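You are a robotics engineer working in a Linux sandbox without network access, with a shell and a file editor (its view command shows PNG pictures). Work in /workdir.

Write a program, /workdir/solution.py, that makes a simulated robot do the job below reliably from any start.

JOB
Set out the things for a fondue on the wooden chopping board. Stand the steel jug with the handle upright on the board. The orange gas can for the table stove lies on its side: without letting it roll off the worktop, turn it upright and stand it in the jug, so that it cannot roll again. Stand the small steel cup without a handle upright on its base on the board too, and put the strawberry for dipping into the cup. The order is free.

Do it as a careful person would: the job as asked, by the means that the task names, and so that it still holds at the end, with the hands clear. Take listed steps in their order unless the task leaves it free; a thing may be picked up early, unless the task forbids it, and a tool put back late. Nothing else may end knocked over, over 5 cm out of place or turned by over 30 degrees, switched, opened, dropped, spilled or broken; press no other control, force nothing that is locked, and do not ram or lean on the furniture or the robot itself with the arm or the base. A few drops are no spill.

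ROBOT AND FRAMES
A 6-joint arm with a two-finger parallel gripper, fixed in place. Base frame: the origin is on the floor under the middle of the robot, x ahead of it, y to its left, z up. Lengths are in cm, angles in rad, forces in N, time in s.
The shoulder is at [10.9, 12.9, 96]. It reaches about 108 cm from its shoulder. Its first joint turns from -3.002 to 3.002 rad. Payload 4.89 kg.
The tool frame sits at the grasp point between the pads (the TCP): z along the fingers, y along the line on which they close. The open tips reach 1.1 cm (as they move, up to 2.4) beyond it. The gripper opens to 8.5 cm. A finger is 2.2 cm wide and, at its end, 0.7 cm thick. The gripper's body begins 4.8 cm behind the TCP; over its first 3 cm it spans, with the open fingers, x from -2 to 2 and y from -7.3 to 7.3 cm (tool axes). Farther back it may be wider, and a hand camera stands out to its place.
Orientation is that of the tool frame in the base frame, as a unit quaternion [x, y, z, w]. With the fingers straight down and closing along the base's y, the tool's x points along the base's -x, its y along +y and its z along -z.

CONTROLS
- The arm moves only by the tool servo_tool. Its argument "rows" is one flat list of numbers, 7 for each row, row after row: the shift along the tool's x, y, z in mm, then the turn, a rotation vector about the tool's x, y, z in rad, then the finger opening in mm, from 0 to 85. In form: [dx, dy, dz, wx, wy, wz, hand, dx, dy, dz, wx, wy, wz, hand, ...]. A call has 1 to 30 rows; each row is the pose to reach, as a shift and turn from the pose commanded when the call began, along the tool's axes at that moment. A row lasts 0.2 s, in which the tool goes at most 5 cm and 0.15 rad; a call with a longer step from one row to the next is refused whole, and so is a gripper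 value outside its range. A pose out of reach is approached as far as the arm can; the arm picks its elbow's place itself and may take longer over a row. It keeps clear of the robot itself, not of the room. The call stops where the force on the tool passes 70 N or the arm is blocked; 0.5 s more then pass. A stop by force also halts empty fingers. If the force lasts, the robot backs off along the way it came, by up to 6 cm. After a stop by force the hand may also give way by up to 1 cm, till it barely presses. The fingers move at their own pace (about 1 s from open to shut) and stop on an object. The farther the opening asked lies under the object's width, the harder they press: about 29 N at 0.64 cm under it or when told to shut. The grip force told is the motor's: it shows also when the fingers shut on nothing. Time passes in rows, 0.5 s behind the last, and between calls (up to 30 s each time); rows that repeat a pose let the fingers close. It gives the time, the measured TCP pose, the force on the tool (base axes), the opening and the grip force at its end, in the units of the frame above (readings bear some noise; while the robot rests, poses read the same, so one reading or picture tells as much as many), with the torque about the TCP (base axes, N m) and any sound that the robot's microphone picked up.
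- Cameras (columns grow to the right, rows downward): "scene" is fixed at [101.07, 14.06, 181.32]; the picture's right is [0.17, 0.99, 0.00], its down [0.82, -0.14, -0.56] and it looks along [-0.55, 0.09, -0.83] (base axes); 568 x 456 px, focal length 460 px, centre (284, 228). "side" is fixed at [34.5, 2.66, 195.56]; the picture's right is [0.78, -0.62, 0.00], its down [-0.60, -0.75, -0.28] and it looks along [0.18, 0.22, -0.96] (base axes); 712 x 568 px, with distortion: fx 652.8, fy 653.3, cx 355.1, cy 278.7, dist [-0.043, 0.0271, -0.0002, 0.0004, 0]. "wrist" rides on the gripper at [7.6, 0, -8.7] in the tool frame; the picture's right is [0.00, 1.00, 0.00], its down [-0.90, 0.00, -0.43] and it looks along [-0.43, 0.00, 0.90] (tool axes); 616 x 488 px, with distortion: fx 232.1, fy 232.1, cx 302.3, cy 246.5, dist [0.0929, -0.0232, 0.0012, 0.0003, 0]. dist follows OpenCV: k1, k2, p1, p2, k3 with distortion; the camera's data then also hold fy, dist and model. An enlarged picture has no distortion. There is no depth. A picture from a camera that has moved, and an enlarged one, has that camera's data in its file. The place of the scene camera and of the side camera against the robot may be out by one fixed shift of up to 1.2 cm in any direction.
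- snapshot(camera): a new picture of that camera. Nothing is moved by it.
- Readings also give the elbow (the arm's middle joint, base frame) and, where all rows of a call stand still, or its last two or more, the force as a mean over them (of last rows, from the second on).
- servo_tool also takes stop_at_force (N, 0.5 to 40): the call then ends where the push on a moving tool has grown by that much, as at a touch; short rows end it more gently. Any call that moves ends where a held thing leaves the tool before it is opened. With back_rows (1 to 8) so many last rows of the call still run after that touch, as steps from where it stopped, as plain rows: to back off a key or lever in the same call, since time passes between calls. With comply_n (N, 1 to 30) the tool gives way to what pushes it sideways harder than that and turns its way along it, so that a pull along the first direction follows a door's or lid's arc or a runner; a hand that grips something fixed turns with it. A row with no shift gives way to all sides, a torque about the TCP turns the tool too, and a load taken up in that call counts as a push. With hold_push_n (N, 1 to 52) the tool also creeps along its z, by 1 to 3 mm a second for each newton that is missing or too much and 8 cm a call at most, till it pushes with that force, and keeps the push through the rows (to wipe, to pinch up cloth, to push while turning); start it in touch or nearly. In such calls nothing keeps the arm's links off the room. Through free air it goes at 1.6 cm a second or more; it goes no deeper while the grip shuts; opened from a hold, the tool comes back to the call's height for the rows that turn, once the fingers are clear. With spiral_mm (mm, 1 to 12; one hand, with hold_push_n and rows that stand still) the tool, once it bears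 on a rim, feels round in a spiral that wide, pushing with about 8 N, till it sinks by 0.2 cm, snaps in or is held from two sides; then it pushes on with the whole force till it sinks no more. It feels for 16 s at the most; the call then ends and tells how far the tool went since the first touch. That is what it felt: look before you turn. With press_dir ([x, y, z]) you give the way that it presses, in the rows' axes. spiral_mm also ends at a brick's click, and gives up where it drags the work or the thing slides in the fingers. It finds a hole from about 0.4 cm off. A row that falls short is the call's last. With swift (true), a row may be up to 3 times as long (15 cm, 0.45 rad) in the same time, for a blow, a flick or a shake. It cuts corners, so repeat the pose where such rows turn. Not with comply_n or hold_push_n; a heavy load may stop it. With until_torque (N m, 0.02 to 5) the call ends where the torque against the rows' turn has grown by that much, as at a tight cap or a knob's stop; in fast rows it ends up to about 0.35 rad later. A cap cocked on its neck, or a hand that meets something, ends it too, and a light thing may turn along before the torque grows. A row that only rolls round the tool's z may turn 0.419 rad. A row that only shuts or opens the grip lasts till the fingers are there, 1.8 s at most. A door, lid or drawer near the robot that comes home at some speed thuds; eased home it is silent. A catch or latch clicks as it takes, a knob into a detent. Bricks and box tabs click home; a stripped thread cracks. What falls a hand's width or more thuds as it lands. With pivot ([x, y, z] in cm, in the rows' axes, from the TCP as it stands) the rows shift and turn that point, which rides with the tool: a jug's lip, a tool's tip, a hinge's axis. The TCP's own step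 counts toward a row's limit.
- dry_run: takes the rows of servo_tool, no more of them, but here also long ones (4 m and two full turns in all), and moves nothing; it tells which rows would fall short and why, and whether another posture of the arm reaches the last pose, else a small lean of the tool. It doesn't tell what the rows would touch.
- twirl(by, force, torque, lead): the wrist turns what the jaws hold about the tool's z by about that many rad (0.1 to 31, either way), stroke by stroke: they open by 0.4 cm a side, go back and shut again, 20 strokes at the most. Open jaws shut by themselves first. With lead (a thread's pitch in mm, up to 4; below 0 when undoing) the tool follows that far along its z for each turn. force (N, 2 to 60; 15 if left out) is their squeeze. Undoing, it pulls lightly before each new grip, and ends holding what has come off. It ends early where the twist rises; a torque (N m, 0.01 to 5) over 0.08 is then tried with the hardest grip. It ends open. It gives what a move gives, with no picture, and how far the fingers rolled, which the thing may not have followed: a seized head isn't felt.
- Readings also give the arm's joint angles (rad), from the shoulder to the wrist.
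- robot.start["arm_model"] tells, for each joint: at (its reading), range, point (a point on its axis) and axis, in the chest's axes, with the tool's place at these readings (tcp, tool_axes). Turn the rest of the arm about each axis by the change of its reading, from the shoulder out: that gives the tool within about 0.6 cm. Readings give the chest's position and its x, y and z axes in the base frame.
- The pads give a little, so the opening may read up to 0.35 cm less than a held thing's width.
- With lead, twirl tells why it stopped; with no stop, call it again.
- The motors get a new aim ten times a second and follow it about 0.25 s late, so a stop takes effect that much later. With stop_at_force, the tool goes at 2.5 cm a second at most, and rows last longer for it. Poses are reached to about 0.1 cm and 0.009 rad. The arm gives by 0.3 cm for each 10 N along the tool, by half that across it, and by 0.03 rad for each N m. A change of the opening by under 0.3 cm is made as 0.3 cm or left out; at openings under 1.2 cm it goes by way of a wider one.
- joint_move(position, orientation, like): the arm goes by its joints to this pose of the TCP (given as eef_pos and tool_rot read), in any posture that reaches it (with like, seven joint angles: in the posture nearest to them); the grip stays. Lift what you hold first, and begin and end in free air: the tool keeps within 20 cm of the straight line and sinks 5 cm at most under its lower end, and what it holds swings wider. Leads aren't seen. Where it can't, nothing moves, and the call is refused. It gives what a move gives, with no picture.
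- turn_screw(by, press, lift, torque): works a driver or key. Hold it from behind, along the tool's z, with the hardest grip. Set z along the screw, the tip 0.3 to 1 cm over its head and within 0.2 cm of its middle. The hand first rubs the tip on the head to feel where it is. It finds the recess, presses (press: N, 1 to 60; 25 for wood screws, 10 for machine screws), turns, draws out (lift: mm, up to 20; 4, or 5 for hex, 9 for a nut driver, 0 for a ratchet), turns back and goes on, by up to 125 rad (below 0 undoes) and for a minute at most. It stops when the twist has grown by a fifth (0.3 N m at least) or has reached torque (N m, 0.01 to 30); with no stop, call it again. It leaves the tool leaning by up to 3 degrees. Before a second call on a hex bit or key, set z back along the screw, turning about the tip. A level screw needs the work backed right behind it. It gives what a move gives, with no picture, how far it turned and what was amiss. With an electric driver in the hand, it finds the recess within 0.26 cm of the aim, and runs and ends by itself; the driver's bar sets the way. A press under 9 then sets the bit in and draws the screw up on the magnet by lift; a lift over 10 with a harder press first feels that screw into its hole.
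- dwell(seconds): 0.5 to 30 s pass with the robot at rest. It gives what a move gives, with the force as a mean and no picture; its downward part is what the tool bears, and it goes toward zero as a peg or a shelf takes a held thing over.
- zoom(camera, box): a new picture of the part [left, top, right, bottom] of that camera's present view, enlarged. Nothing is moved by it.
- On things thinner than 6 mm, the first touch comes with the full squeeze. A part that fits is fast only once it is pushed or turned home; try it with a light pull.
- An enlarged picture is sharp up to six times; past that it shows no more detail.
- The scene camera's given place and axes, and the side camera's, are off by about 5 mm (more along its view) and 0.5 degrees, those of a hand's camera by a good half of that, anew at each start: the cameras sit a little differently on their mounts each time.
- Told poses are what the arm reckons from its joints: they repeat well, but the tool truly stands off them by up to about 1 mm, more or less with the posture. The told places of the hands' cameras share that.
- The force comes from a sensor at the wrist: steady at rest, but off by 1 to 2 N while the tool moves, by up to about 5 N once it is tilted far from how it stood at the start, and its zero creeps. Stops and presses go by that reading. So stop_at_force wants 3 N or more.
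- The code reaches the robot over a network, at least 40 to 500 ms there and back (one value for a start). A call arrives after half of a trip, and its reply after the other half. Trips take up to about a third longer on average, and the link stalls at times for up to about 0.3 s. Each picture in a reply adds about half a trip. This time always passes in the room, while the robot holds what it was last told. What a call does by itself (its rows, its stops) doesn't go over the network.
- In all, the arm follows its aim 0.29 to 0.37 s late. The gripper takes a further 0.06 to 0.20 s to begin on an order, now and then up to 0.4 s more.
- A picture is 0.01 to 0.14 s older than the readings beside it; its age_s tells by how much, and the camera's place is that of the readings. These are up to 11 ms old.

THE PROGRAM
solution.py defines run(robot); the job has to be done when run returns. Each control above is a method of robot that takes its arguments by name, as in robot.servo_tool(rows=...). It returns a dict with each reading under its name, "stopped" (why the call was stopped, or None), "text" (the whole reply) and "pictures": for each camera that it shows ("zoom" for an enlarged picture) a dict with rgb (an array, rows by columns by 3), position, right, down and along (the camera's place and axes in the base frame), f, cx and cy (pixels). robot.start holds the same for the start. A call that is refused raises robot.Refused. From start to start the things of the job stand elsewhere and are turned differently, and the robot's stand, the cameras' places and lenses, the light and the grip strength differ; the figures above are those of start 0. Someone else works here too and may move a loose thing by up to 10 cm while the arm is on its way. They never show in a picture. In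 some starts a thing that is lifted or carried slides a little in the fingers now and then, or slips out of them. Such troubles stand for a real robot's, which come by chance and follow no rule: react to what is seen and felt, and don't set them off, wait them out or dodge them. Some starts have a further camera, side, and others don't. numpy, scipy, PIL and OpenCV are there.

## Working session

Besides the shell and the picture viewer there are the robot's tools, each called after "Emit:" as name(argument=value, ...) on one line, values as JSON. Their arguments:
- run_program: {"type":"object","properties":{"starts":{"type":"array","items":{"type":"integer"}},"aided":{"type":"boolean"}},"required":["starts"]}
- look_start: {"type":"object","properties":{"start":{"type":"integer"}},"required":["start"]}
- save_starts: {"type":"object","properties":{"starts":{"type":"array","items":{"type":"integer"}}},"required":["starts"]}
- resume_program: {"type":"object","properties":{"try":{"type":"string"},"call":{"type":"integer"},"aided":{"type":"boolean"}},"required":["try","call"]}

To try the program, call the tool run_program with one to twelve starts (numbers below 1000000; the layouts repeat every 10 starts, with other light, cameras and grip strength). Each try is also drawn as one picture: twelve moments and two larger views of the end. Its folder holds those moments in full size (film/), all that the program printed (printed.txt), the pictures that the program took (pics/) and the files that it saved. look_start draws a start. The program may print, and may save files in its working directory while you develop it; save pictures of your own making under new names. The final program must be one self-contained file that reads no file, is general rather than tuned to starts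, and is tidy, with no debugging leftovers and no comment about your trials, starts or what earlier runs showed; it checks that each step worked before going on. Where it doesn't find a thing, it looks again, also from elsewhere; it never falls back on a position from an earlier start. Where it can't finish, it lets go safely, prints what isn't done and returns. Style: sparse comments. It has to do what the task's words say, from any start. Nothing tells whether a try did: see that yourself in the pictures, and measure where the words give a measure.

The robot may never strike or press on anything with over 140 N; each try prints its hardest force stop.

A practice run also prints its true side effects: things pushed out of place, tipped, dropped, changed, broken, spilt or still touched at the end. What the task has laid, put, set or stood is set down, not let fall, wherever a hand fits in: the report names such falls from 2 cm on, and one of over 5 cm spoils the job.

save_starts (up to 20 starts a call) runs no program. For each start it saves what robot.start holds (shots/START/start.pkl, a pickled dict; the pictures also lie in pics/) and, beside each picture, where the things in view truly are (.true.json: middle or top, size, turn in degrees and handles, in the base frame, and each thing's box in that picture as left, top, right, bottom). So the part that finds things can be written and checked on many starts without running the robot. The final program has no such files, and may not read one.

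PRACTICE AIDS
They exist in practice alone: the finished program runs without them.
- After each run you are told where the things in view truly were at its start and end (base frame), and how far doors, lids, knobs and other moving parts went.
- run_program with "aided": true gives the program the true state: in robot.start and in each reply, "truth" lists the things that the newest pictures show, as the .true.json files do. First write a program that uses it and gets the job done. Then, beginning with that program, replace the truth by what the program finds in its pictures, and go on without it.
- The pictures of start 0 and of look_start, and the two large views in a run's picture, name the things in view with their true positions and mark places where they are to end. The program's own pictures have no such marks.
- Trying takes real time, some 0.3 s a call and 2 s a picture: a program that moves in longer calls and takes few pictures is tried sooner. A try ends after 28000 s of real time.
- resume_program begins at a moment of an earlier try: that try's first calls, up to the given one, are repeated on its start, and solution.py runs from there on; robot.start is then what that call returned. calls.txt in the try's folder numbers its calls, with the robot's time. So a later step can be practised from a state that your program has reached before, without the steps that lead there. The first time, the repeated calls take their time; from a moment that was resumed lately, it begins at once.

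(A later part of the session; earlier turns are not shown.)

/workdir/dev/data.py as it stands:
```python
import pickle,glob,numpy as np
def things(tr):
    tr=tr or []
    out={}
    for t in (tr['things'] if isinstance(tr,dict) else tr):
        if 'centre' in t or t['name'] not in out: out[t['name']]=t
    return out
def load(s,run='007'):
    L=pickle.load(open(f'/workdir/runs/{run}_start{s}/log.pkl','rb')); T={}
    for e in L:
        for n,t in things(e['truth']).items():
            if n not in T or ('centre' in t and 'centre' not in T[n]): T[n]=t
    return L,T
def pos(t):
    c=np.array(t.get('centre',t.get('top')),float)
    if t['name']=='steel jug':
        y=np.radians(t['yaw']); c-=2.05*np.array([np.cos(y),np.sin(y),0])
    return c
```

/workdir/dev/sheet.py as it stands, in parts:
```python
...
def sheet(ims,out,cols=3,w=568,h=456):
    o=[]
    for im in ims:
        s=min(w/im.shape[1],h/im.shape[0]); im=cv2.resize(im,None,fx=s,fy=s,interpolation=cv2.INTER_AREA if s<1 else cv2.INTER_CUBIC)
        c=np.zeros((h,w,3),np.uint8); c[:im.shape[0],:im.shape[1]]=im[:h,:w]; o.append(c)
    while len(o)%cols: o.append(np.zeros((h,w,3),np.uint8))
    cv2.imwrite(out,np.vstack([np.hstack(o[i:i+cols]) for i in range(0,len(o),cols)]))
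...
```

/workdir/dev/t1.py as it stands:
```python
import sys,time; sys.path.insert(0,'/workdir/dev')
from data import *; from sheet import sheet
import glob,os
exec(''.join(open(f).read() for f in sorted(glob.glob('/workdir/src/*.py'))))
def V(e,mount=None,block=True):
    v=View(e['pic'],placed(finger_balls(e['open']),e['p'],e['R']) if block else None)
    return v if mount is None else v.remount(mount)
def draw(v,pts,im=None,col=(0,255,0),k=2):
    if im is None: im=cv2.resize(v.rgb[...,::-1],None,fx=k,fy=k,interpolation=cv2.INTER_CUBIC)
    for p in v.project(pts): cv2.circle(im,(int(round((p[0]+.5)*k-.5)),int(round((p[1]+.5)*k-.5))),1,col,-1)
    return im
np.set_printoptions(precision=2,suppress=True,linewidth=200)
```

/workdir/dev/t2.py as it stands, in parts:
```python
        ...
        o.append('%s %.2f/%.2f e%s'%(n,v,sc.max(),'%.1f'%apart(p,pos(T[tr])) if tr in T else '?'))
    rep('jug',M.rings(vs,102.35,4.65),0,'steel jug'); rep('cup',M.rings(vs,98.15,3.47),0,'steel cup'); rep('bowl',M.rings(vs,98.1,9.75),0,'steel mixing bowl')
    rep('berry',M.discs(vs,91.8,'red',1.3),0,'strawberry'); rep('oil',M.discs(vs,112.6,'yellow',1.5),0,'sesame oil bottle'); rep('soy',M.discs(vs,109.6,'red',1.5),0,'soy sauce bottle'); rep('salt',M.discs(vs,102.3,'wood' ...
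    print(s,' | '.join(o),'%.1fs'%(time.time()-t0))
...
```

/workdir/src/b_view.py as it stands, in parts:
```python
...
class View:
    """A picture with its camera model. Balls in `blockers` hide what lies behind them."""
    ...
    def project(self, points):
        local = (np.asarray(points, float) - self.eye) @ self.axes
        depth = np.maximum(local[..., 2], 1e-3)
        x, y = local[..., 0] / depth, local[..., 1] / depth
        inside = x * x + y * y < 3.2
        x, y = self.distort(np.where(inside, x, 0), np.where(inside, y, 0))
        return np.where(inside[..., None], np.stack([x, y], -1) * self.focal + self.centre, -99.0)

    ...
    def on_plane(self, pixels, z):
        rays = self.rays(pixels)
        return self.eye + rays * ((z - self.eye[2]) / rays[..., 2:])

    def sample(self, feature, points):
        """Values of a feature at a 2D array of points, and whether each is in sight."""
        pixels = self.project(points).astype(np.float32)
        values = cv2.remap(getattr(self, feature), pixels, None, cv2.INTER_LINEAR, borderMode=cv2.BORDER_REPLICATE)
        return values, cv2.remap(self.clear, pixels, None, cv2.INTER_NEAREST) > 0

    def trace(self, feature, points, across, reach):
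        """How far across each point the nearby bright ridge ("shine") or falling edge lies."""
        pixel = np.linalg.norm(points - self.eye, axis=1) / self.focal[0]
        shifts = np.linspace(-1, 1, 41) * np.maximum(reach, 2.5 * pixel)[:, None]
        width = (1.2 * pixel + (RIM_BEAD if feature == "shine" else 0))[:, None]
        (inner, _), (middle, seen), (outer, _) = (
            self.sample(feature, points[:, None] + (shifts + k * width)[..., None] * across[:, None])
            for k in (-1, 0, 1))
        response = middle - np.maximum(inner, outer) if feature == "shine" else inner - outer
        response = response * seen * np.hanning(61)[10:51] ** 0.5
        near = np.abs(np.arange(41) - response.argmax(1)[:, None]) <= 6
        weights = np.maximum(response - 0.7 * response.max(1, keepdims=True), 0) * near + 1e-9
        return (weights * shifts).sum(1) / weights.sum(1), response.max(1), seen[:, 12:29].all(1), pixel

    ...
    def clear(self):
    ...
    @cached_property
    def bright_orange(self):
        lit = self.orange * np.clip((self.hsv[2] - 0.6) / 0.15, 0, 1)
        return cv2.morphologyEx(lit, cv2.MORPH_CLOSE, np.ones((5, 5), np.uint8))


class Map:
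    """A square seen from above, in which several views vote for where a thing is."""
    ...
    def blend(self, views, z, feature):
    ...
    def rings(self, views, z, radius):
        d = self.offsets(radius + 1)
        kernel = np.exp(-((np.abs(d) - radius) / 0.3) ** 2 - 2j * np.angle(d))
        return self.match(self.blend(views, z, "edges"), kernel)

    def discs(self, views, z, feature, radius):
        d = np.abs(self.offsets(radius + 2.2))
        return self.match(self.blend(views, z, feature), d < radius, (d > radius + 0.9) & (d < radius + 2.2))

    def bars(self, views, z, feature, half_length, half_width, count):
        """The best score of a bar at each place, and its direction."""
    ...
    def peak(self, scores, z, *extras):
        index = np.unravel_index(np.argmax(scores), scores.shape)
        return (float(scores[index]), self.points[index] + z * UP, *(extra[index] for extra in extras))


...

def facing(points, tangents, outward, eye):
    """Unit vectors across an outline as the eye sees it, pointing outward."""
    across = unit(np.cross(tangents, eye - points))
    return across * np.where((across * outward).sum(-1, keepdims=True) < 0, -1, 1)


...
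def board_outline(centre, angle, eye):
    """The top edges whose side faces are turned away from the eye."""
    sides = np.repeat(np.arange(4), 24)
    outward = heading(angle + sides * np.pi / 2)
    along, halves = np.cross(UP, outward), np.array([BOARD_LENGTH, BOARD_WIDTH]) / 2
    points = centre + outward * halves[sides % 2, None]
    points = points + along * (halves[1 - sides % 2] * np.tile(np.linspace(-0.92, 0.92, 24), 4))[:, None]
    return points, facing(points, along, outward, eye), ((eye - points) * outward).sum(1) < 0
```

```bash
cd /workdir; python3 - <<'E'
import pickle,numpy as np
for s in range(20):
    c=pickle.load(open(f'shots/{s}/start.pkl','rb')); print(s,c['tool_rot'],c['joint angles'],c['opening'],list(c['pictures']))
E
grep -h -o "stopped[^\"]\{0,160\}" runs/00[5-9]*/calls.txt | sort | uniq -c | sort -rn | head; ls runs/009_*|head -20; grep -h -o "\(the force on\|the held\)[^[]\{0,160\}" runs/007*/log.txt | sort | uniq -c
cat > dev/t4.py <<'E'
exec(open('/workdir/dev/t1.py').read())
mt=pickle.load(open('/workdir/dev/mount.pkl','rb')); ims=[]
for s in range(20):
    c=pickle.load(open(f'/workdir/shots/{s}/start.pkl','rb')); vs=[View(p) for p in c['pictures'].values()]
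    import json
    tr=[t for f in glob.glob(f'/workdir/shots/{s}/pics/*.true.json') for t in (lambda j:j['things'] if isinstance(j,dict) else j)(json.load(open(f))) if t['name']=='chopping board' and 'centre' in t][0]
    for use in (['scene','wrist'],['scene']):
        vs=[View(c['pictures'][k]) for k in use]
        M=Map((20,10),75,1.5); res=[]
        for z in (93,):
            sc,an=M.bars(vs,z,'wood',22.5,15,18); res.append(M.peak(sc,z,an))
        v,p,an=max(res,key=lambda r:r[0]); sc[np.linalg.norm(M.points[...,:2]-p[:2],axis=-1)<25]=0
        print(s,use,'%.2f/%.2f'%(v,sc.max()),p-tr['centre'],end=' ')
    print()
E
python3 dev/t4.py
```

```text
0 [-0.001, 1.0, -0.001, 0.001] [-0.365, -0.368, 0.0, 1.482, 1.117, 1.571, -0.365] 8.52 ['scene', 'wrist', 'side']
1 [-0.001, 1.0, 0.001, 0.0] [-0.36, -0.124, 0.0, 1.365, 1.241, 1.571, -0.36] 8.53 ['scene', 'wrist', 'side']
2 [-0.003, 1.0, 0.0, 0.0] [0.501, -0.326, 0.0, 1.471, 1.145, 1.571, 0.497] 8.53 ['scene', 'wrist', 'side']
3 [0.0, 1.0, 0.0, 0.001] [-0.641, -0.003, 0.0, 1.422, 1.421, 1.569, -0.641] 8.51 ['scene', 'wrist', 'side']
4 [0.0, 1.0, 0.0, 0.0] [0.042, -0.002, 0.0, 1.393, 1.391, 1.571, 0.042] 8.51 ['scene', 'wrist', 'side']
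5 [0.0, 1.0, 0.001, 0.0] [0.485, -0.171, 0.0, 1.459, 1.288, 1.569, 0.485] 8.51 ['scene', 'wrist', 'side']
6 [-0.001, 1.0, 0.001, 0.0] [-0.168, -0.148, 0.0, 1.347, 1.201, 1.569, -0.171] 8.51 ['scene', 'wrist', 'side']
7 [0.0, 1.0, 0.0, 0.0] [0.45, -0.173, 0.0, 1.506, 1.333, 1.571, 0.45] 8.53 ['scene', 'wrist', 'side']
8 [0.0, 1.0, 0.0, 0.0] [0.808, -0.148, 0.0, 1.562, 1.414, 1.571, 0.808] 8.5 ['scene', 'wrist', 'side']
9 [0.003, 1.0, 0.001, 0.001] [0.81, 0.003, 0.0, 1.372, 1.379, 1.571, 0.815] 8.53 ['scene', 'wrist', 'side']
10 [0.0, 1.0, 0.0, 0.001] [-0.082, -0.171, 0.0, 1.37, 1.201, 1.571, -0.082] 8.53 ['scene', 'wrist', 'side']
11 [0.0, 1.0, 0.0, 0.001] [0.297, -0.337, 0.0, 1.459, 1.122, 1.571, 0.297] 8.5 ['scene', 'wrist', 'side']
12 [-0.001, 1.0, 0.0, 0.001] [0.759, -0.131, 0.0, 1.424, 1.295, 1.571, 0.757] 8.51 ['scene', 'wrist', 'side']
13 [-0.001, 1.0, -0.001, 0.001] [-0.698, -0.365, 0.0, 1.485, 1.122, 1.571, -0.698] 8.52 ['scene', 'wrist', 'side']
14 [0.0, 1.0, 0.0, 0.001] [0.74, 0.047, 0.0, 1.382, 1.431, 1.571, 0.74] 8.52 ['scene', 'wrist', 'side']
15 [0.001, 1.0, -0.001, 0.0] [0.276, -0.333, 0.0, 1.44, 1.107, 1.573, 0.276] 8.52 ['scene', 'wrist', 'side']
16 [0.0, 1.0, 0.0, 0.0] [0.424, -0.166, 0.0, 1.457, 1.292, 1.571, 0.424] 8.53 ['scene', 'wrist', 'side']
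17 [-0.001, 1.0, 0.0, -0.001] [-0.74, -0.103, 0.0, 1.382, 1.278, 1.571, -0.74] 8.53 ['scene', 'wrist', 'side']
18 [0.0, 1.0, 0.0, 0.0] [0.96, -0.108, 0.0, 1.407, 1.299, 1.571, 0.96] 8.52 ['scene', 'wrist', 'side']
19 [0.0, 1.0, 0.0, -0.001] [0.241, -0.367, 0.0, 1.55, 1.183, 1.571, 0.241] 8.51 ['scene', 'wrist', 'side']
runs/009_start1:
calls.txt
film
film.png
pics
printed.txt
solution.py

runs/009_start3:
calls.txt
film
film.png
pics
printed.txt
solution.py

runs/009_start4:
calls.txt
film
film.png
     15 the force on the tool changed by as much as was asked; the commanded pose now lies on the row's line, as far along as the tool got 
      1 the held thing left the tool; the commanded pose is now the measured one Traceback (most recent call last):
  File "/workdir/dev/t4.py", line 6, in <module>
    tr=[t for f in glob.glob(f'/workdir/shots/{s}/pics/*.true.json') for t in (lambda j:j['things'] if isinstance(j,dict) else j)(json.load(open(f))) if t['name']=='chopping board' and 'centre' in t][0]
       ~~~~~~~~~~~~~~~~~~~~~~~~~~~~~~~~~~~~~~~~~~~~~~~~~~~~~~~~~~~~~~~~~~~~~~~~~~~~~~~~~~~~~~~~~~~~~~~~~~~~~~~~~~~~~~~~~~~~~~~~~~~~~~~~~~~~~~~~~~~~~~~~~~~~~~~~~~~~~~~~~~~~~~~~~~~~~~~~~~~~~~~~~~~~~~~~^^^
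IndexError: list index out of range
```

```bash
cd /workdir; cat > dev/t4.py <<'E'
exec(open('/workdir/dev/t1.py').read())
for s in range(20):
    c=pickle.load(open(f'/workdir/shots/{s}/start.pkl','rb'))
    tr=load(20+s%10)[1]['chopping board']
    for use in (['scene','wrist'],['scene']):
        vs=[View(c['pictures'][k]) for k in use]
        M=Map((20,10),75,1.5); res=[]
        for z in (93,):
            sc,an=M.bars(vs,z,'wood',22.5,15,18); res.append(M.peak(sc,z,an))
        v,p,an=max(res,key=lambda r:r[0]); sc[np.linalg.norm(M.points[...,:2]-p[:2],axis=-1)<25]=0
        print(s,use,'%.2f/%.2f'%(v,sc.max()),p-tr['centre'],end=' ')
    print()
E
python3 dev/t4.py
```

```text
0 ['scene', 'wrist'] 0.66/0.27 [-0.6 -0.3  1.3] 0 ['scene'] 0.88/0.40 [-2.1  1.2  1.3] 
1 ['scene', 'wrist'] 0.66/0.22 [-0.2 -0.2  1.3] 1 ['scene'] 0.89/0.32 [-0.2 -1.7  1.3] 
2 ['scene', 'wrist'] 0.74/0.30 [-0.7  0.1  1.3] 2 ['scene'] 0.96/0.44 [-0.7 -1.4  1.3] 
3 ['scene', 'wrist'] 0.53/0.33 [-2.1 -0.4  1.3] 3 ['scene'] 0.80/0.49 [-2.1 -0.4  1.3] 
4 ['scene', 'wrist'] 0.58/0.22 [0.5 0.6 1.3] 4 ['scene'] 0.80/0.33 [0.5 2.1 1.3] 
5 ['scene', 'wrist'] 0.71/0.41 [-0.4  1.2  1.3] 5 ['scene'] 0.94/0.60 [-0.4  1.2  1.3] 
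6 ['scene', 'wrist'] 0.68/0.35 [ 0.6 -0.1  1.3] 6 ['scene'] 0.82/0.53 [ 0.6 -0.1  1.3] 
7 ['scene', 'wrist'] 0.70/0.30 [-1.4  0.5  1.3] 7 ['scene'] 0.86/0.44 [-1.4  0.5  1.3] 
8 ['scene', 'wrist'] 0.66/0.36 [0.4 1.  1.3] 8 ['scene'] 0.83/0.54 [0.4 1.  1.3] 
9 ['scene', 'wrist'] 0.68/0.27 [ 0.2 -0.7  1.3] 9 ['scene'] 0.86/0.41 [ 0.2 -0.7  1.3] 
10 ['scene', 'wrist'] 0.63/0.29 [-0.6 -0.3  1.3] 10 ['scene'] 0.84/0.43 [-2.1 -1.8  1.3] 
11 ['scene', 'wrist'] 0.72/0.30 [-0.2 -0.2  1.3] 11 ['scene'] 0.87/0.45 [-1.7  1.3  1.3] 
12 ['scene', 'wrist'] 0.70/0.37 [-0.7  0.1  1.3] 12 ['scene'] 0.86/0.54 [-0.7  1.6  1.3] 
13 ['scene', 'wrist'] 0.66/0.24 [ 0.9 -0.4  1.3] 13 ['scene'] 0.88/0.36 [ 0.9 -0.4  1.3] 
14 ['scene', 'wrist'] 0.72/0.22 [0.5 0.6 1.3] 14 ['scene'] 0.91/0.32 [0.5 0.6 1.3] 
15 ['scene', 'wrist'] 0.68/0.34 [-0.4 -0.3  1.3] 15 ['scene'] 0.94/0.51 [1.1 1.2 1.3] 
16 ['scene', 'wrist'] 0.68/0.17 [0.6 1.4 1.3] 16 ['scene'] 0.91/0.23 [0.6 1.4 1.3] 
17 ['scene', 'wrist'] 0.55/0.34 [-1.4  0.5  1.3] 17 ['scene'] 0.82/0.51 [-2.9  0.5  1.3] 
18 ['scene', 'wrist'] 0.70/0.30 [ 0.4 -0.5  1.3] 18 ['scene'] 0.90/0.44 [ 0.4 -0.5  1.3] 
19 ['scene', 'wrist'] 0.65/0.27 [ 0.2 -0.7  1.3] 19 ['scene'] 0.91/0.41 [-1.3  0.8  1.3] 
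```

```bash
cd /workdir; cat > dev/t5.py <<'E'
exec(open('/workdir/dev/t1.py').read())
mt=pickle.load(open('/workdir/dev/mount.pkl','rb')); ims=[]
for s in (20,22,24):
    L,T=load(s); e=[x for x in L if x['tag']=='can_high_z'][0]; v=V(e,mt[s][4:])
    t=T['butane cartridge']; a=np.array([.7071,-.7071,0]); C=pos(t); B=C-9.25*a
    ss=np.arange(-1,20,.02); rr=np.arange(-4.5,4.5,.02); side=np.cross(UP,a)
    P=B+ss[None,:,None]*a+rr[:,None,None]*side
    im=cv2.remap(v.rgb[...,::-1],v.project(P).astype(np.float32),None,cv2.INTER_LINEAR).copy()
    for k in range(0,20): cv2.line(im,(int((k+1)/.02),0),(int((k+1)/.02),450),(0,255,0) if k%5 else (255,255,0),1)
    for k in range(-4,5): cv2.line(im,(0,int((k+4.5)/.02)),(1050,int((k+4.5)/.02)),(0,255,0),1)
    ims.append(im); print(v.eye-B, (v.eye-B)@a)
sheet(ims,'/workdir/v/a.png',1,1050,450)
E
python3 dev/t5.py
```

```text
[ 1.27 -1.23 37.14] 1.7679085322427186
[-0.48 -3.09 36.98] 1.845213320771993
[ 1.36 -1.15 36.68] 1.7681114079586153
```

View /workdir/v/a.png

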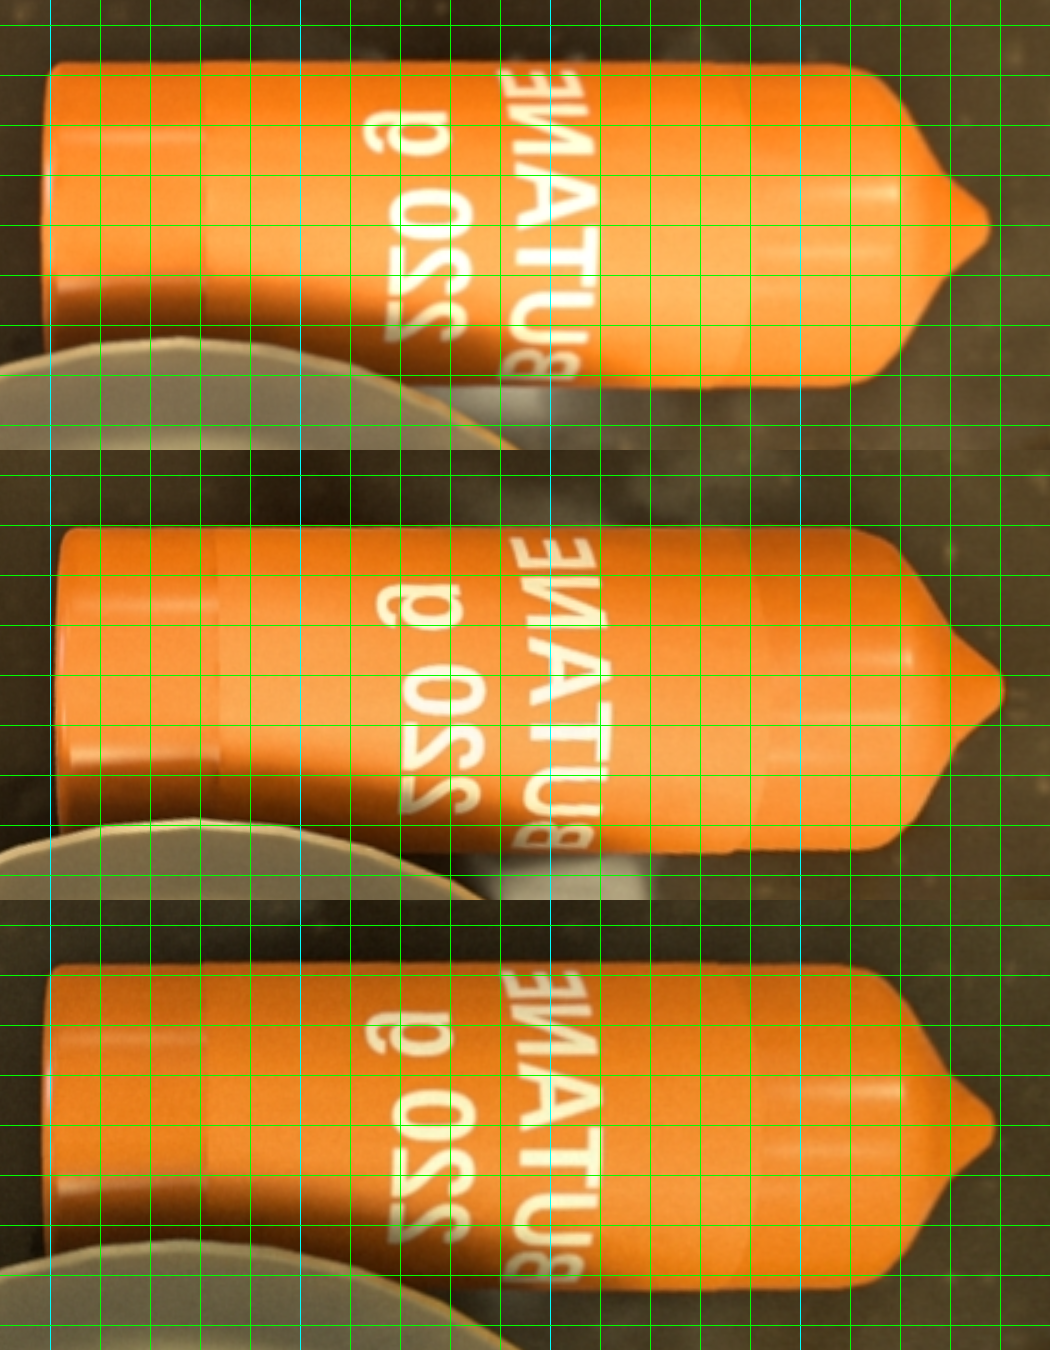

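```bash
cd /workdir; cat > src/a_head.py <<'E'
"""Sets out the fondue things on the chopping board: jug, gas can in it, cup, strawberry in it.

Lengths are in cm, angles in rad. A pose is (x, y, z, yaw, tilt): the jaws close along a level
line, the hand camera looks towards yaw, and a positive tilt swings the fingers that way too.
"""
from dataclasses import dataclass, replace
from functools import cached_property
from itertools import product

import cv2
import numpy as np
from scipy.signal import fftconvolve
from scipy.spatial.transform import Rotation

UP = np.array([0.0, 0.0, 1.0])
TAU = 2 * np.pi


@dataclass(frozen=True)
class Shape:
    rim: float
    foot: float
    height: float


JUG = Shape(rim=4.65, foot=4.3, height=12.0)
CUP = Shape(rim=3.47, foot=2.8, height=7.8)
BOWL = Shape(rim=9.75, foot=5.0, height=7.7)
RIM_BEAD, VESSEL_FLOOR = 0.15, 0.4
BOARD_LENGTH, BOARD_WIDTH, BOARD_THICKNESS = 45.0, 30.0, 2.5
CAN_RADIUS, CAN_LENGTH = 3.2, 18.5
CAN_PROFILE = ([0.0, 15.5, 16.2, 17.0, 17.6, CAN_LENGTH], [3.2, 3.2, 2.9, 1.9, 1.05, 0.4])
BERRY_RADIUS = 1.4

OPEN = 8.5
MARGIN = 4.0
HIGH_HOVER, LOW_HOVER = 8.0, 1.5
CAN_GRIP = 14.0  # from the can's base, so that the fingers stay above the jug's rim
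CUP_DIP = 2.85  # how far fingers that hold the strawberry fit into the cup


class Setback(Exception):
    """A step did not go as planned."""


# ---------------------------------------------------------------- geometry

def unit(v):
    return np.asarray(v, float) / np.linalg.norm(v, axis=-1, keepdims=True)


def heading(angle):
    angle = np.asarray(angle, float)
    return np.stack([np.cos(angle), np.sin(angle), np.zeros_like(angle)], -1)


def bearing(v):
    return np.arctan2(v[..., 1], v[..., 0])


def wrap(angle):
    return (angle + np.pi) % TAU - np.pi


def apart(a, b):
    return np.hypot(a[..., 0] - b[..., 0], a[..., 1] - b[..., 1])


def at_height(point, z):
    return np.array([point[0], point[1], z], float)


def turns(count):
    return np.arange(count) * TAU / count


def corner_gap(a, b):
    """Signed distance from a corner, given those from its two faces."""
    return np.hypot(np.maximum(a, 0), np.maximum(b, 0)) + np.minimum(np.maximum(a, b), 0)


def tool_axes(yaw, tilt):
    ahead, tilt = heading(yaw), np.asarray(tilt, float)[..., None]
    z = ahead * np.sin(tilt) - UP * np.cos(tilt)
    x = -ahead * np.cos(tilt) - UP * np.sin(tilt)
    return np.stack([x, np.cross(z, x), z], -1)


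def shifted(pose, shift):
    return pose + np.array([*shift, 0, 0])


def spaced(poses, step, turn=0.12):
    """The straight path through poses, in even steps, without its start."""
    path = []
    for a, b in zip(poses, poses[1:]):
        count = np.ceil(max(np.linalg.norm(b[:3] - a[:3]) / step, np.linalg.norm(b[3:] - a[3:]) / turn) - 1e-3)
        path += [a + (b - a) * (k + 1) / count for k in range(int(count))]
    return np.array(path or [poses[-1]])


def fingertip(opening):
    """How far the tips reach beyond the TCP."""
    return float(np.interp(opening, [0.0, 3.0, 5.0, 6.4, 8.5], [2.4, 2.35, 2.1, 1.8, 1.1]))


def finger_balls(opening):
    """Balls (x, y, z, radius) that fill the fingers and the palm, in the tool frame."""
    half, tip = opening / 2, fingertip(opening)
    one = [(x, half + 0.4, tip - d, 0.45) for x in (-0.7, 0, 0.7) for d in (0.4, 1.2, 2.0, 2.8)]
    one += [(x, half + 0.7, tip - d, 0.6) for x in (-0.3, 0.3) for d in (1.4, 2.4, 3.4)]
    one += [(x, half + 0.7, tip - 4.7, 0.9) for x in (-1.0, 1.0)]
    one += [(0, (half + 2.3) * (1 - k) + 6.1 * k, tip - 4.9 - 4.8 * k, 0.95) for k in np.linspace(0, 1, 5)]
    for k in (0.33, 0.67):
        one += [(x, (half + 0.7) * (1 - k) + 1.3 * k, (tip - 4.7) * (1 - k) - 8 * k, 1.0) for x in (-1, 1)]
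    one = np.array(one + [(0, 1.6, -7.0, 2.4)])
    return np.vstack([one, one * [1, -1, 1, 1]])


def hand_balls(opening):
    body = [(0, 0, z, 4.0) for z in (-11.0, -13.5, -16.0, -19.0)]
    camera = [(7.9, 0, -9.4, 2.3), (5.0, 0, -11.0, 1.3), (-4.3, 0, -9.5, 2.2)]
    return np.vstack([finger_balls(opening), body, camera])


def as_balls(points, radius):
    return np.concatenate([points, np.full_like(points[..., :1], radius)], -1)


def placed(balls, position, axes):
    centres = position[..., None, :] + balls[:, :3] @ np.swapaxes(axes, -1, -2)
    return as_balls(centres, 0) + balls * [0, 0, 0, 1]
E
python3 - <<'E'
s=open('/workdir/src/b_view.py').read()
i=s.index('def facing(')
open('/workdir/src/b_view.py','w').write(s[:i].rstrip()+'\n')
E
cat > src/c_things.py <<'E'


def facing(points, tangents, outward, eye):
    """Unit vectors across an outline as the eye sees it, pointing outward."""
    across = unit(np.cross(tangents, eye - points))
    return across * np.where((across * outward).sum(-1, keepdims=True) < 0, -1, 1)


def finger_outline(position, axes, eye):
    """The edges of the wide open pads that stand out against what lies below."""
    far = [(-1.1, OPEN / 2, z, 0, 0, 1, -1, 0, 0) for z in np.linspace(-2.0, 0.2, 14)]
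    end = [(x, OPEN / 2, 1.1, 1, 0, 0, 0, 0, 1) for x in np.linspace(-0.5, 0.5, 10)]
    front = [(1.1, OPEN / 2 + y, 1.1, 0, 1, 0, 0, 0, 1) for y in np.linspace(0.25, 0.55, 6)]
    one = np.array(far + end + front).reshape(-1, 3, 3)
    points, tangents, outward = np.moveaxis(np.vstack([one, one * [1, -1, 1]]) @ axes.T, 1, 0)
    return position + points, facing(position + points, tangents, -outward, eye), np.ones(len(points), bool)


# ---------------------------------------------------------------- things
# As obstacles they are posts (x, y, bottom, top, radius); as loads they are balls.

def post(point, bottom, top, radius):
    return [point[0], point[1], point[2] + bottom, point[2] + top, radius]


@dataclass
class Board:
    centre: np.ndarray  # of the top face
    angle: float

    def inset(self, points):
        """How far points lie inside the edges, seen from above."""
        offsets = points[..., :3] - self.centre
        return -corner_gap(np.abs(offsets @ heading(self.angle)) - BOARD_LENGTH / 2,
                           np.abs(offsets @ heading(self.angle + np.pi / 2)) - BOARD_WIDTH / 2)

    def outline(self, eye):
        """The top edges whose side faces are turned away from the eye."""
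        sides = np.repeat(np.arange(4), 24)
        outward = heading(self.angle + sides * np.pi / 2)
        along, halves = np.cross(UP, outward), np.array([BOARD_LENGTH, BOARD_WIDTH]) / 2
        points = self.centre + outward * halves[sides % 2, None]
        points = points + along * (halves[1 - sides % 2] * np.tile(np.linspace(-0.92, 0.92, 24), 4))[:, None]
        return points, facing(points, along, outward, eye), ((eye - points) * outward).sum(1) < 0


@dataclass
class Vessel:
    shape: Shape
    foot: np.ndarray
    handle: float = None

    @property
    def centre(self):
        return self.foot + UP * self.shape.height / 2

    @property
    def top(self):
        return self.foot[2] + self.shape.height

    def outline(self, eye):
        spokes = heading(turns(72))
        points = at_height(self.foot, self.top - RIM_BEAD) + self.shape.rim * spokes
        return points, facing(points, np.cross(UP, spokes), spokes, eye), np.ones(72, bool)

    def posts(self):
        shape = self.shape
        count = int(np.ceil((shape.rim - shape.foot) / 0.6))
        return [post(self.foot, shape.height * k / count, shape.height * (k + 1) / count,
                     shape.foot + RIM_BEAD + (shape.rim - shape.foot) * (k + 1) / count) for k in range(count)]

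    def handle_posts(self):
        if self.handle is None:
            return []
        return [post(self.foot + r * heading(self.handle), 1, self.shape.height - 1, 0.9) for r in (5.6, 6.8, 8.0)]

    def balls(self):
        shape = self.shape
        points = [self.foot + UP * shape.height * k + heading(turns(12)) * (shape.foot * (1 - k) + shape.rim * k)
                  for k in (0, 0.5, 1)]
        if self.handle is not None:
            points.append([self.foot + 8.5 * heading(self.handle) + UP * z for z in (2.0, 6.0, 10.5)])
        return as_balls(np.vstack(points), 0)


@dataclass
class Can:
    base: np.ndarray
    axis: np.ndarray

    @property
    def centre(self):
        return self.base + self.axis * CAN_LENGTH / 2

    @property
    def standing(self):
        return self.axis[2] > 0.7

    def spokes(self, count):
        first = unit(np.cross(self.axis, [0.48, 0.6, 0.64]))
        return heading(turns(count)) @ np.array([first, np.cross(self.axis, first), self.axis])

    def outline(self, eye, above=-np.inf):
        along = np.concatenate([np.linspace(0.8, 15, 20), np.linspace(15.8, 18.3, 10)])
        radius = np.interp(along, *CAN_PROFILE)
        slope = (np.interp(along + 0.1, *CAN_PROFILE) - np.interp(along - 0.1, *CAN_PROFILE)) / 0.2
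        height = (eye - self.base) @ self.axis
        toward = eye - self.base - height * self.axis
        cosine = (radius + slope * (height - along)) / np.linalg.norm(toward)
        near = np.clip(cosine, -1, 1)[:, None]
        parts = []
        for sign in (-1, 1):
            spokes = near * unit(toward) + sign * np.sqrt(1 - near ** 2) * unit(np.cross(self.axis, toward))
            parts.append((self.base + along[:, None] * self.axis + radius[:, None] * spokes,
                          unit(spokes - slope[:, None] * self.axis), np.abs(cosine) < 0.98))
        spokes = self.spokes(36)
        rim = self.base + (CAN_RADIUS - 0.1) * spokes
        parts.append((rim, facing(rim, np.cross(self.axis, spokes), spokes - self.axis, eye),
                      (((eye - rim) * spokes).sum(1) > 0) == (height > 0)))
        points, across, used = (np.concatenate(part) for part in zip(*parts))
        return points, across, used & (points[:, 2] > above)

    def core(self):
        return self.base + np.linspace(2.0, 15.3, 10)[:, None] * self.axis

    def posts(self):
        return [post(point, -CAN_RADIUS, CAN_RADIUS, CAN_RADIUS) for point in self.core()]

    def balls(self):
        rim = self.base + CAN_RADIUS * self.spokes(12)
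        return np.vstack([as_balls(self.core()[1:], CAN_RADIUS), as_balls(rim, 0)])


@dataclass
class Berry:
    centre: np.ndarray
    leaves: float = None  # the way that its stalk end points

    def posts(self):
        return [post(self.centre, -BERRY_RADIUS, BERRY_RADIUS, 1.8)]

    def balls(self):
        return as_balls(self.centre[None], BERRY_RADIUS)


def berry_pixels(view, centre):
    """The red and the green pixels of the fruit that lies at about `centre`."""
    reach = 2.6 * view.focal[0] / np.linalg.norm(centre - view.eye)
    window = np.zeros(view.rgb.shape[:2], np.uint8)
    cv2.circle(window, tuple(int(v) for v in view.project(centre)), int(1.2 * reach), 1, -1)
    fruit = ((view.red + view.green) * window).astype(np.uint8)
    count, labels, stats, _ = cv2.connectedComponentsWithStats(
        cv2.morphologyEx(fruit, cv2.MORPH_CLOSE, np.ones((5, 5), np.uint8)))
    blob = labels == (1 + stats[1:, cv2.CC_STAT_AREA].argmax() if count > 1 else -1)
    return (np.argwhere(blob * colour)[:, ::-1] for colour in (view.red, view.green))


class Scene:
    """What is known of the board, the things of the job and the clutter around them."""

    def __init__(self, board):
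        self.board = board
        self.things = dict.fromkeys(("jug", "can", "cup", "berry"))
        self.clutter = []

    @property
    def worktop(self):
        return self.board.centre[2] - BOARD_THICKNESS

    def levels(self, area):
        """The worktop's and the board's height, each with the places where things rest on it."""
        inset = self.board.inset(area.points)
        both = (self.worktop, inset < 0), (self.board.centre[2], inset > 0)
        return [(level, there) for level, there in both if there.any()]

    def find(self, name, views, centre, half):
        if name in ("jug", "cup"):
            found = self.find_vessel(JUG if name == "jug" else CUP, views, Map(centre, half))
        elif name == "can":
            found = self.find_can(views, Map(centre, half + 10, 0.5))
        else:
            found = self.find_berry(views, Map(centre, half))
        return max(found, key=lambda pair: pair[0])[1] if found else None

    def find_vessel(self, shape, views, area):
        found = []
        for level, there in self.levels(area):
            score, foot = area.peak(area.rings(views, level + shape.height - RIM_BEAD, shape.rim) * there, level)
            foot, support = fit(lambda p, view: Vessel(shape, p).outline(view.eye),
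                                foot, [0.5, 0.5, 0.1], views, "shine", (0.5, 0.3), 0.04)
            if score > 0.15 and support > 0.45:
                found.append((score * support, Vessel(shape, foot)))
        return found

    def find_handle(self, jug, views):
        area, angles = Map(jug.foot, 9, 0.125), turns(120)
        edges = area.blend(views, jug.top - 1.6, "edges")
        d = area.offsets(9)
        scores = []
        for angle in angles:
            local = d * np.exp(-1j * angle)
            bar = (np.abs(local.real - 6.5) < 1.3) & (np.abs(local.imag) < 0.7)
            scores.append(-(edges[bar] * np.exp(-2j * angle)).real.mean())
        return angles[np.argmax(scores)]

    def find_can(self, views, area):
        found = []
        for level, there in self.levels(area):
            def lying(p):
                axis = heading(p[3]) * np.cos(p[4]) + UP * np.sin(p[4])
                return Can(p[:3] - axis * CAN_LENGTH / 2, axis)

            def standing(p):
                return Can(at_height(p, level + VESSEL_FLOOR / 2), unit([p[2], p[3], 1]))

            scores, angles = area.bars(views, level + CAN_RADIUS, "bright_orange", 8.6, 3.0, 18)
            score, centre, angle = area.peak(scores * there, level + CAN_RADIUS, angles)
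            for way in (angle, angle + np.pi) if score > 0.25 else ():
                guess = [*(centre + 0.6 * heading(way)), way, 0]
                p, support = fit(lambda p, view: lying(p).outline(view.eye), guess, [1.5, 1.5, 0.15, 0.2, 0.02],
                                 views, "redness", (1.4, 0.7, 0.3), 0.12)
                found.append((support, lying(p)))
            score, centre = area.peak(area.discs(views, level + 15, "bright_orange", 2.8) * there, level)
            if score > 0.25:
                p, support = fit(lambda p, view: standing(p).outline(view.eye, level + JUG.height),
                                 [*centre[:2], 0, 0], [1.5, 1.5, 0.02, 0.02], views, "redness", (1.4, 0.7, 0.3), 0.12)
                found.append((support, standing(p)))
        return [pair for pair in found if pair[0] > 0.45]

    def find_berry(self, views, area):
        found = []
        for level, there in self.levels(area):
            z = level + BERRY_RADIUS
            score, centre = area.peak(area.discs(views, z, "red", 1.3) * there, z)
            view = min(views, key=lambda v: np.linalg.norm(v.eye - centre) + 99 * (v.share("red", centre) < 0.3))
            red, green = berry_pixels(view, centre)
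            if score < 0.35 or len(red) < 12:
                continue
            hull = cv2.convexHull(view.on_plane(np.vstack([red, green]), z)[:, :2].astype(np.float32))
            middle, size, _ = cv2.minAreaRect(hull)
            if 2.0 < min(size) < 3.8:
                centre = at_height(middle, z)
                stalk = view.on_plane(green, z + 0.7).mean(0) - centre if len(green) > 3 else None
                found.append((score, Berry(centre, None if stalk is None else bearing(stalk))))
        return found

    def find_clutter(self, views, centre, half):
        area, level = Map(centre, half), self.worktop
        self.clutter = []
        score, foot = area.peak(area.rings(views, level + BOWL.height - 0.1, BOWL.rim), level)
        if score > 0.25:
            self.clutter += Vessel(BOWL, foot).posts()
        score, foot = area.peak(area.discs(views, level + 11.8, "wood", 6.0), level)
        if score > 0.45:
            self.clutter.append(post(foot, 0, 12, 6.3))
        oil = area.discs(views, level + 22.1, "yellow", 1.5) * area.discs(views, level + 15, "amber", 2.0).clip(0)
        for scores, height in ((oil ** 2, 23), (area.discs(views, level + 19.1, "red", 1.5), 20)):
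            score, foot = area.peak(scores, level)
            if score > 0:
                self.clutter += [post(foot, 0, height - 5, 3.3), post(foot, height - 5, height, 2.2)]

    def gaps(self, balls, skip=()):
        """The room left around each set of balls. Height above board and worktop counts extra."""
        posts = list(self.clutter)
        for name, thing in self.things.items():
            if thing is not None:
                posts += [] if name in skip else thing.posts()
                posts += thing.handle_posts() if name == "jug" else []
        z, radius = balls[..., 2], balls[..., 3]
        gaps = np.minimum(1.6 * (z - radius - self.worktop),
                          corner_gap(-self.board.inset(balls) - radius, 1.6 * (z - radius - self.board.centre[2])))
        for x, y, bottom, top, girth in posts:
            gaps = np.minimum(gaps, corner_gap(apart(balls, np.array([x, y])) - girth,
                                               np.maximum(z - top, bottom - z)) - radius)
        return gaps.min(-1)


def find_board(views, around):
    area = Map(around, 50, 1.0)
    peaks = []
    for z in around[2] + np.arange(-15, 16, 3):
        scores, angles = area.bars(views, z, "wood", BOARD_LENGTH / 2, BOARD_WIDTH / 2, 24)
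        peaks.append(area.peak(scores, z, angles))
    _, centre, angle = max(peaks, key=lambda peak: peak[0])
    p, support = fit(lambda p, view: Board(p[:3], p[3]).outline(view.eye),
                     [*centre, angle], [3, 3, 4, 0.1], views, "warmth", (3, 1.5, 0.7, 0.4))
    return Board(p[:3], p[3]) if support > 0.6 else None
E
python3 - <<'E'
s=open('/workdir/src/b_view.py').read()
s=s.replace('''    def trace(self''','''    def share(self, feature, centre, radius=0.7):
        """The mean of a feature over a small ball."""
        disc = radius * heading(turns(12)) @ self.axes.T
        return float(self.sample(feature, centre + np.array([disc, disc / 2]))[0].mean())

    def trace(self''')
open('/workdir/src/b_view.py','w').write(s)
E
cat > dev/t6.py <<'E'
exec(open('/workdir/dev/t1.py').read())
mt=pickle.load(open('/workdir/dev/mount.pkl','rb'))
_fit=fit; SUP=[]
def fit(*a,**k):
    r=_fit(*a,**k); SUP.append(round(r[1],2)); return r
for s in range(20,30):
    L,T=load(s); m=mt[s]; vs=[V(e,m[4:]) for e in L[:6]]; t0=time.time()
    S=Scene(Board(m[:3],m[3])); o=[]
    for n,tn in (('jug','steel jug'),('cup','steel cup'),('can','butane cartridge'),('berry','strawberry')):
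        SUP.clear(); t=S.find(n,vs,(55,30),55)
        if t is None: o.append('%s NONE %s'%(n,SUP)); continue
        ex=''
        if n=='jug': ex='h%.0f'%np.degrees(wrap(S.find_handle(t,vs)-np.radians(T[tn]['yaw'])))
        if n=='can': ex='%.1f'%np.degrees(bearing(t.axis))
        if n=='berry': ex='l%s'%(None if t.leaves is None else round(np.degrees(wrap(t.leaves-np.radians(T[tn]['yaw'])))))
        o.append('%s %s %s %s'%(n,t.centre-pos(T[tn]),ex,SUP))
    S.find_clutter(vs,(60,35),55); c=np.array(S.clutter)
    e=['%s %.1f'%(n.split()[1],apart(c,pos(T[n])).min()) for n in T if n.split()[0] in('sesame','soy','sea') or 'mixing' in n]
    print(s,' | '.join(o),e,len(c),'%.1fs'%(time.time()-t0))
E
python3 dev/t6.py
```

```text
20 jug [0.05 0.09 0.2 ] h-3 [0.86, 0.0] | cup [0.07 0.05 0.04]  [0.76, 0.0] | can [-0.05 -0.04  0.23] -44.5 [0.77, 0.96, 0.0, 0.25, 0.13] | berry [-0.02  0.26  0.4 ] lNone [] ['oil 0.3', 'sauce 1.0', 'salt 0.2', 'mixing 0.4'] 13 3.5s
21 jug [0.16 0.08 0.23] h0 [0.93, 0.0] | cup [ 0.17 -0.04  0.15]  [0.66, 0.0] | can [-0.01  0.04  0.27] -45.0 [0.78, 0.99, 0.27] | berry [-0.11  0.08  0.4 ] l-78 [] ['oil 0.6', 'sauce 0.3', 'salt 0.2'] 13 2.5s
22 jug [0.05 0.   0.19] h1 [0.8, 0.0] | cup [-0.01 -0.04  0.09]  [0.85, 0.0] | can [0.07 0.06 0.19] -44.8 [0.79, 0.97, 0.0, 0.17, 0.14] | berry [0.19 0.06 0.4 ] lNone [] ['oil 0.6', 'sauce 1.0', 'salt 0.4', 'mixing 0.1'] 13 2.7s
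23 jug [0.13 0.09 0.3 ] h0 [0.89, 0.0] | cup [ 0.23 -0.08  0.13]  [0.8, 0.08] | can [ 0.05 -0.04  0.29] -45.6 [0.8, 0.99, 0.0, 0.19, 0.18] | berry [-0.02  0.03  0.4 ] l-77 [] ['oil 1.3', 'salt 0.4', 'sauce 0.5'] 13 2.5s
24 jug [ 0.07 -0.03  0.27] h0 [0.92, 0.07] | cup [ 0.01 -0.12  0.1 ]  [0.67, 0.09] | can [ 0.01 -0.02  0.25] -44.9 [0.81, 0.99, 0.0] | berry [-0.17  0.18  0.4 ] l-79 [] ['oil 1.2', 'salt 0.3', 'sauce 0.7', 'mixing 0.3'] 13 2.6s
25 jug [-0.07 -0.05  0.28] h0 [0.87, 0.0] | cup [ 0.05 -0.11  0.07]  [0.7, 0.0] | can [0.01 0.01 0.2 ] -44.7 [0.76, 0.93, 0.0] | berry [0.08 0.1  0.4 ] lNone [] ['oil 0.3', 'sauce 0.8', 'salt 0.1'] 13 2.7s
26 jug [0.19 0.16 0.18] h0 [0.91, 0.04] | cup [0.42 0.04 0.04]  [0.69, 0.07] | can [-0.07  0.1   0.24] -44.7 [0.79, 0.98, 0.0, 0.17, 0.15] | berry [-0.1  -0.02  0.4 ] lNone [] ['salt 0.3', 'oil 0.7', 'sauce 0.7', 'mixing 0.3'] 13 2.8s
27 jug [ 0.24 -0.01  0.1 ] h0 [0.93, 0.06] | cup [ 0.26 -0.07  0.07]  [0.59, 0.04] | can [0.04 0.07 0.18] -44.7 [0.8, 0.98, 0.0, 0.23, 0.23] | berry [0.06 0.01 0.4 ] lNone [] ['oil 1.1', 'sauce 0.5', 'salt 0.2'] 13 2.8s
28 jug [-0.    0.06  0.26] h0 [0.86, 0.0] | cup [0.   0.   0.14]  [0.82, 0.03] | can [0.01 0.01 0.27] -44.9 [0.82, 0.98, 0.0] | berry [-0.06  0.21  0.4 ] lNone [] ['oil 0.4', 'mixing 0.0', 'sauce 0.5', 'salt 0.1'] 13 2.6s
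29 jug [0.02 0.04 0.12] h-145 [0.98, 0.0] | cup [-0.07  0.04  0.1 ]  [0.72, 0.0] | can [-0.07  0.02  0.12] -45.3 [0.73, 0.91, 0.49] | berry [-0.17  0.36  0.4 ] lNone [] ['oil 0.3', 'salt 0.9', 'sauce 0.2', 'mixing 0.1'] 13 2.9s
```

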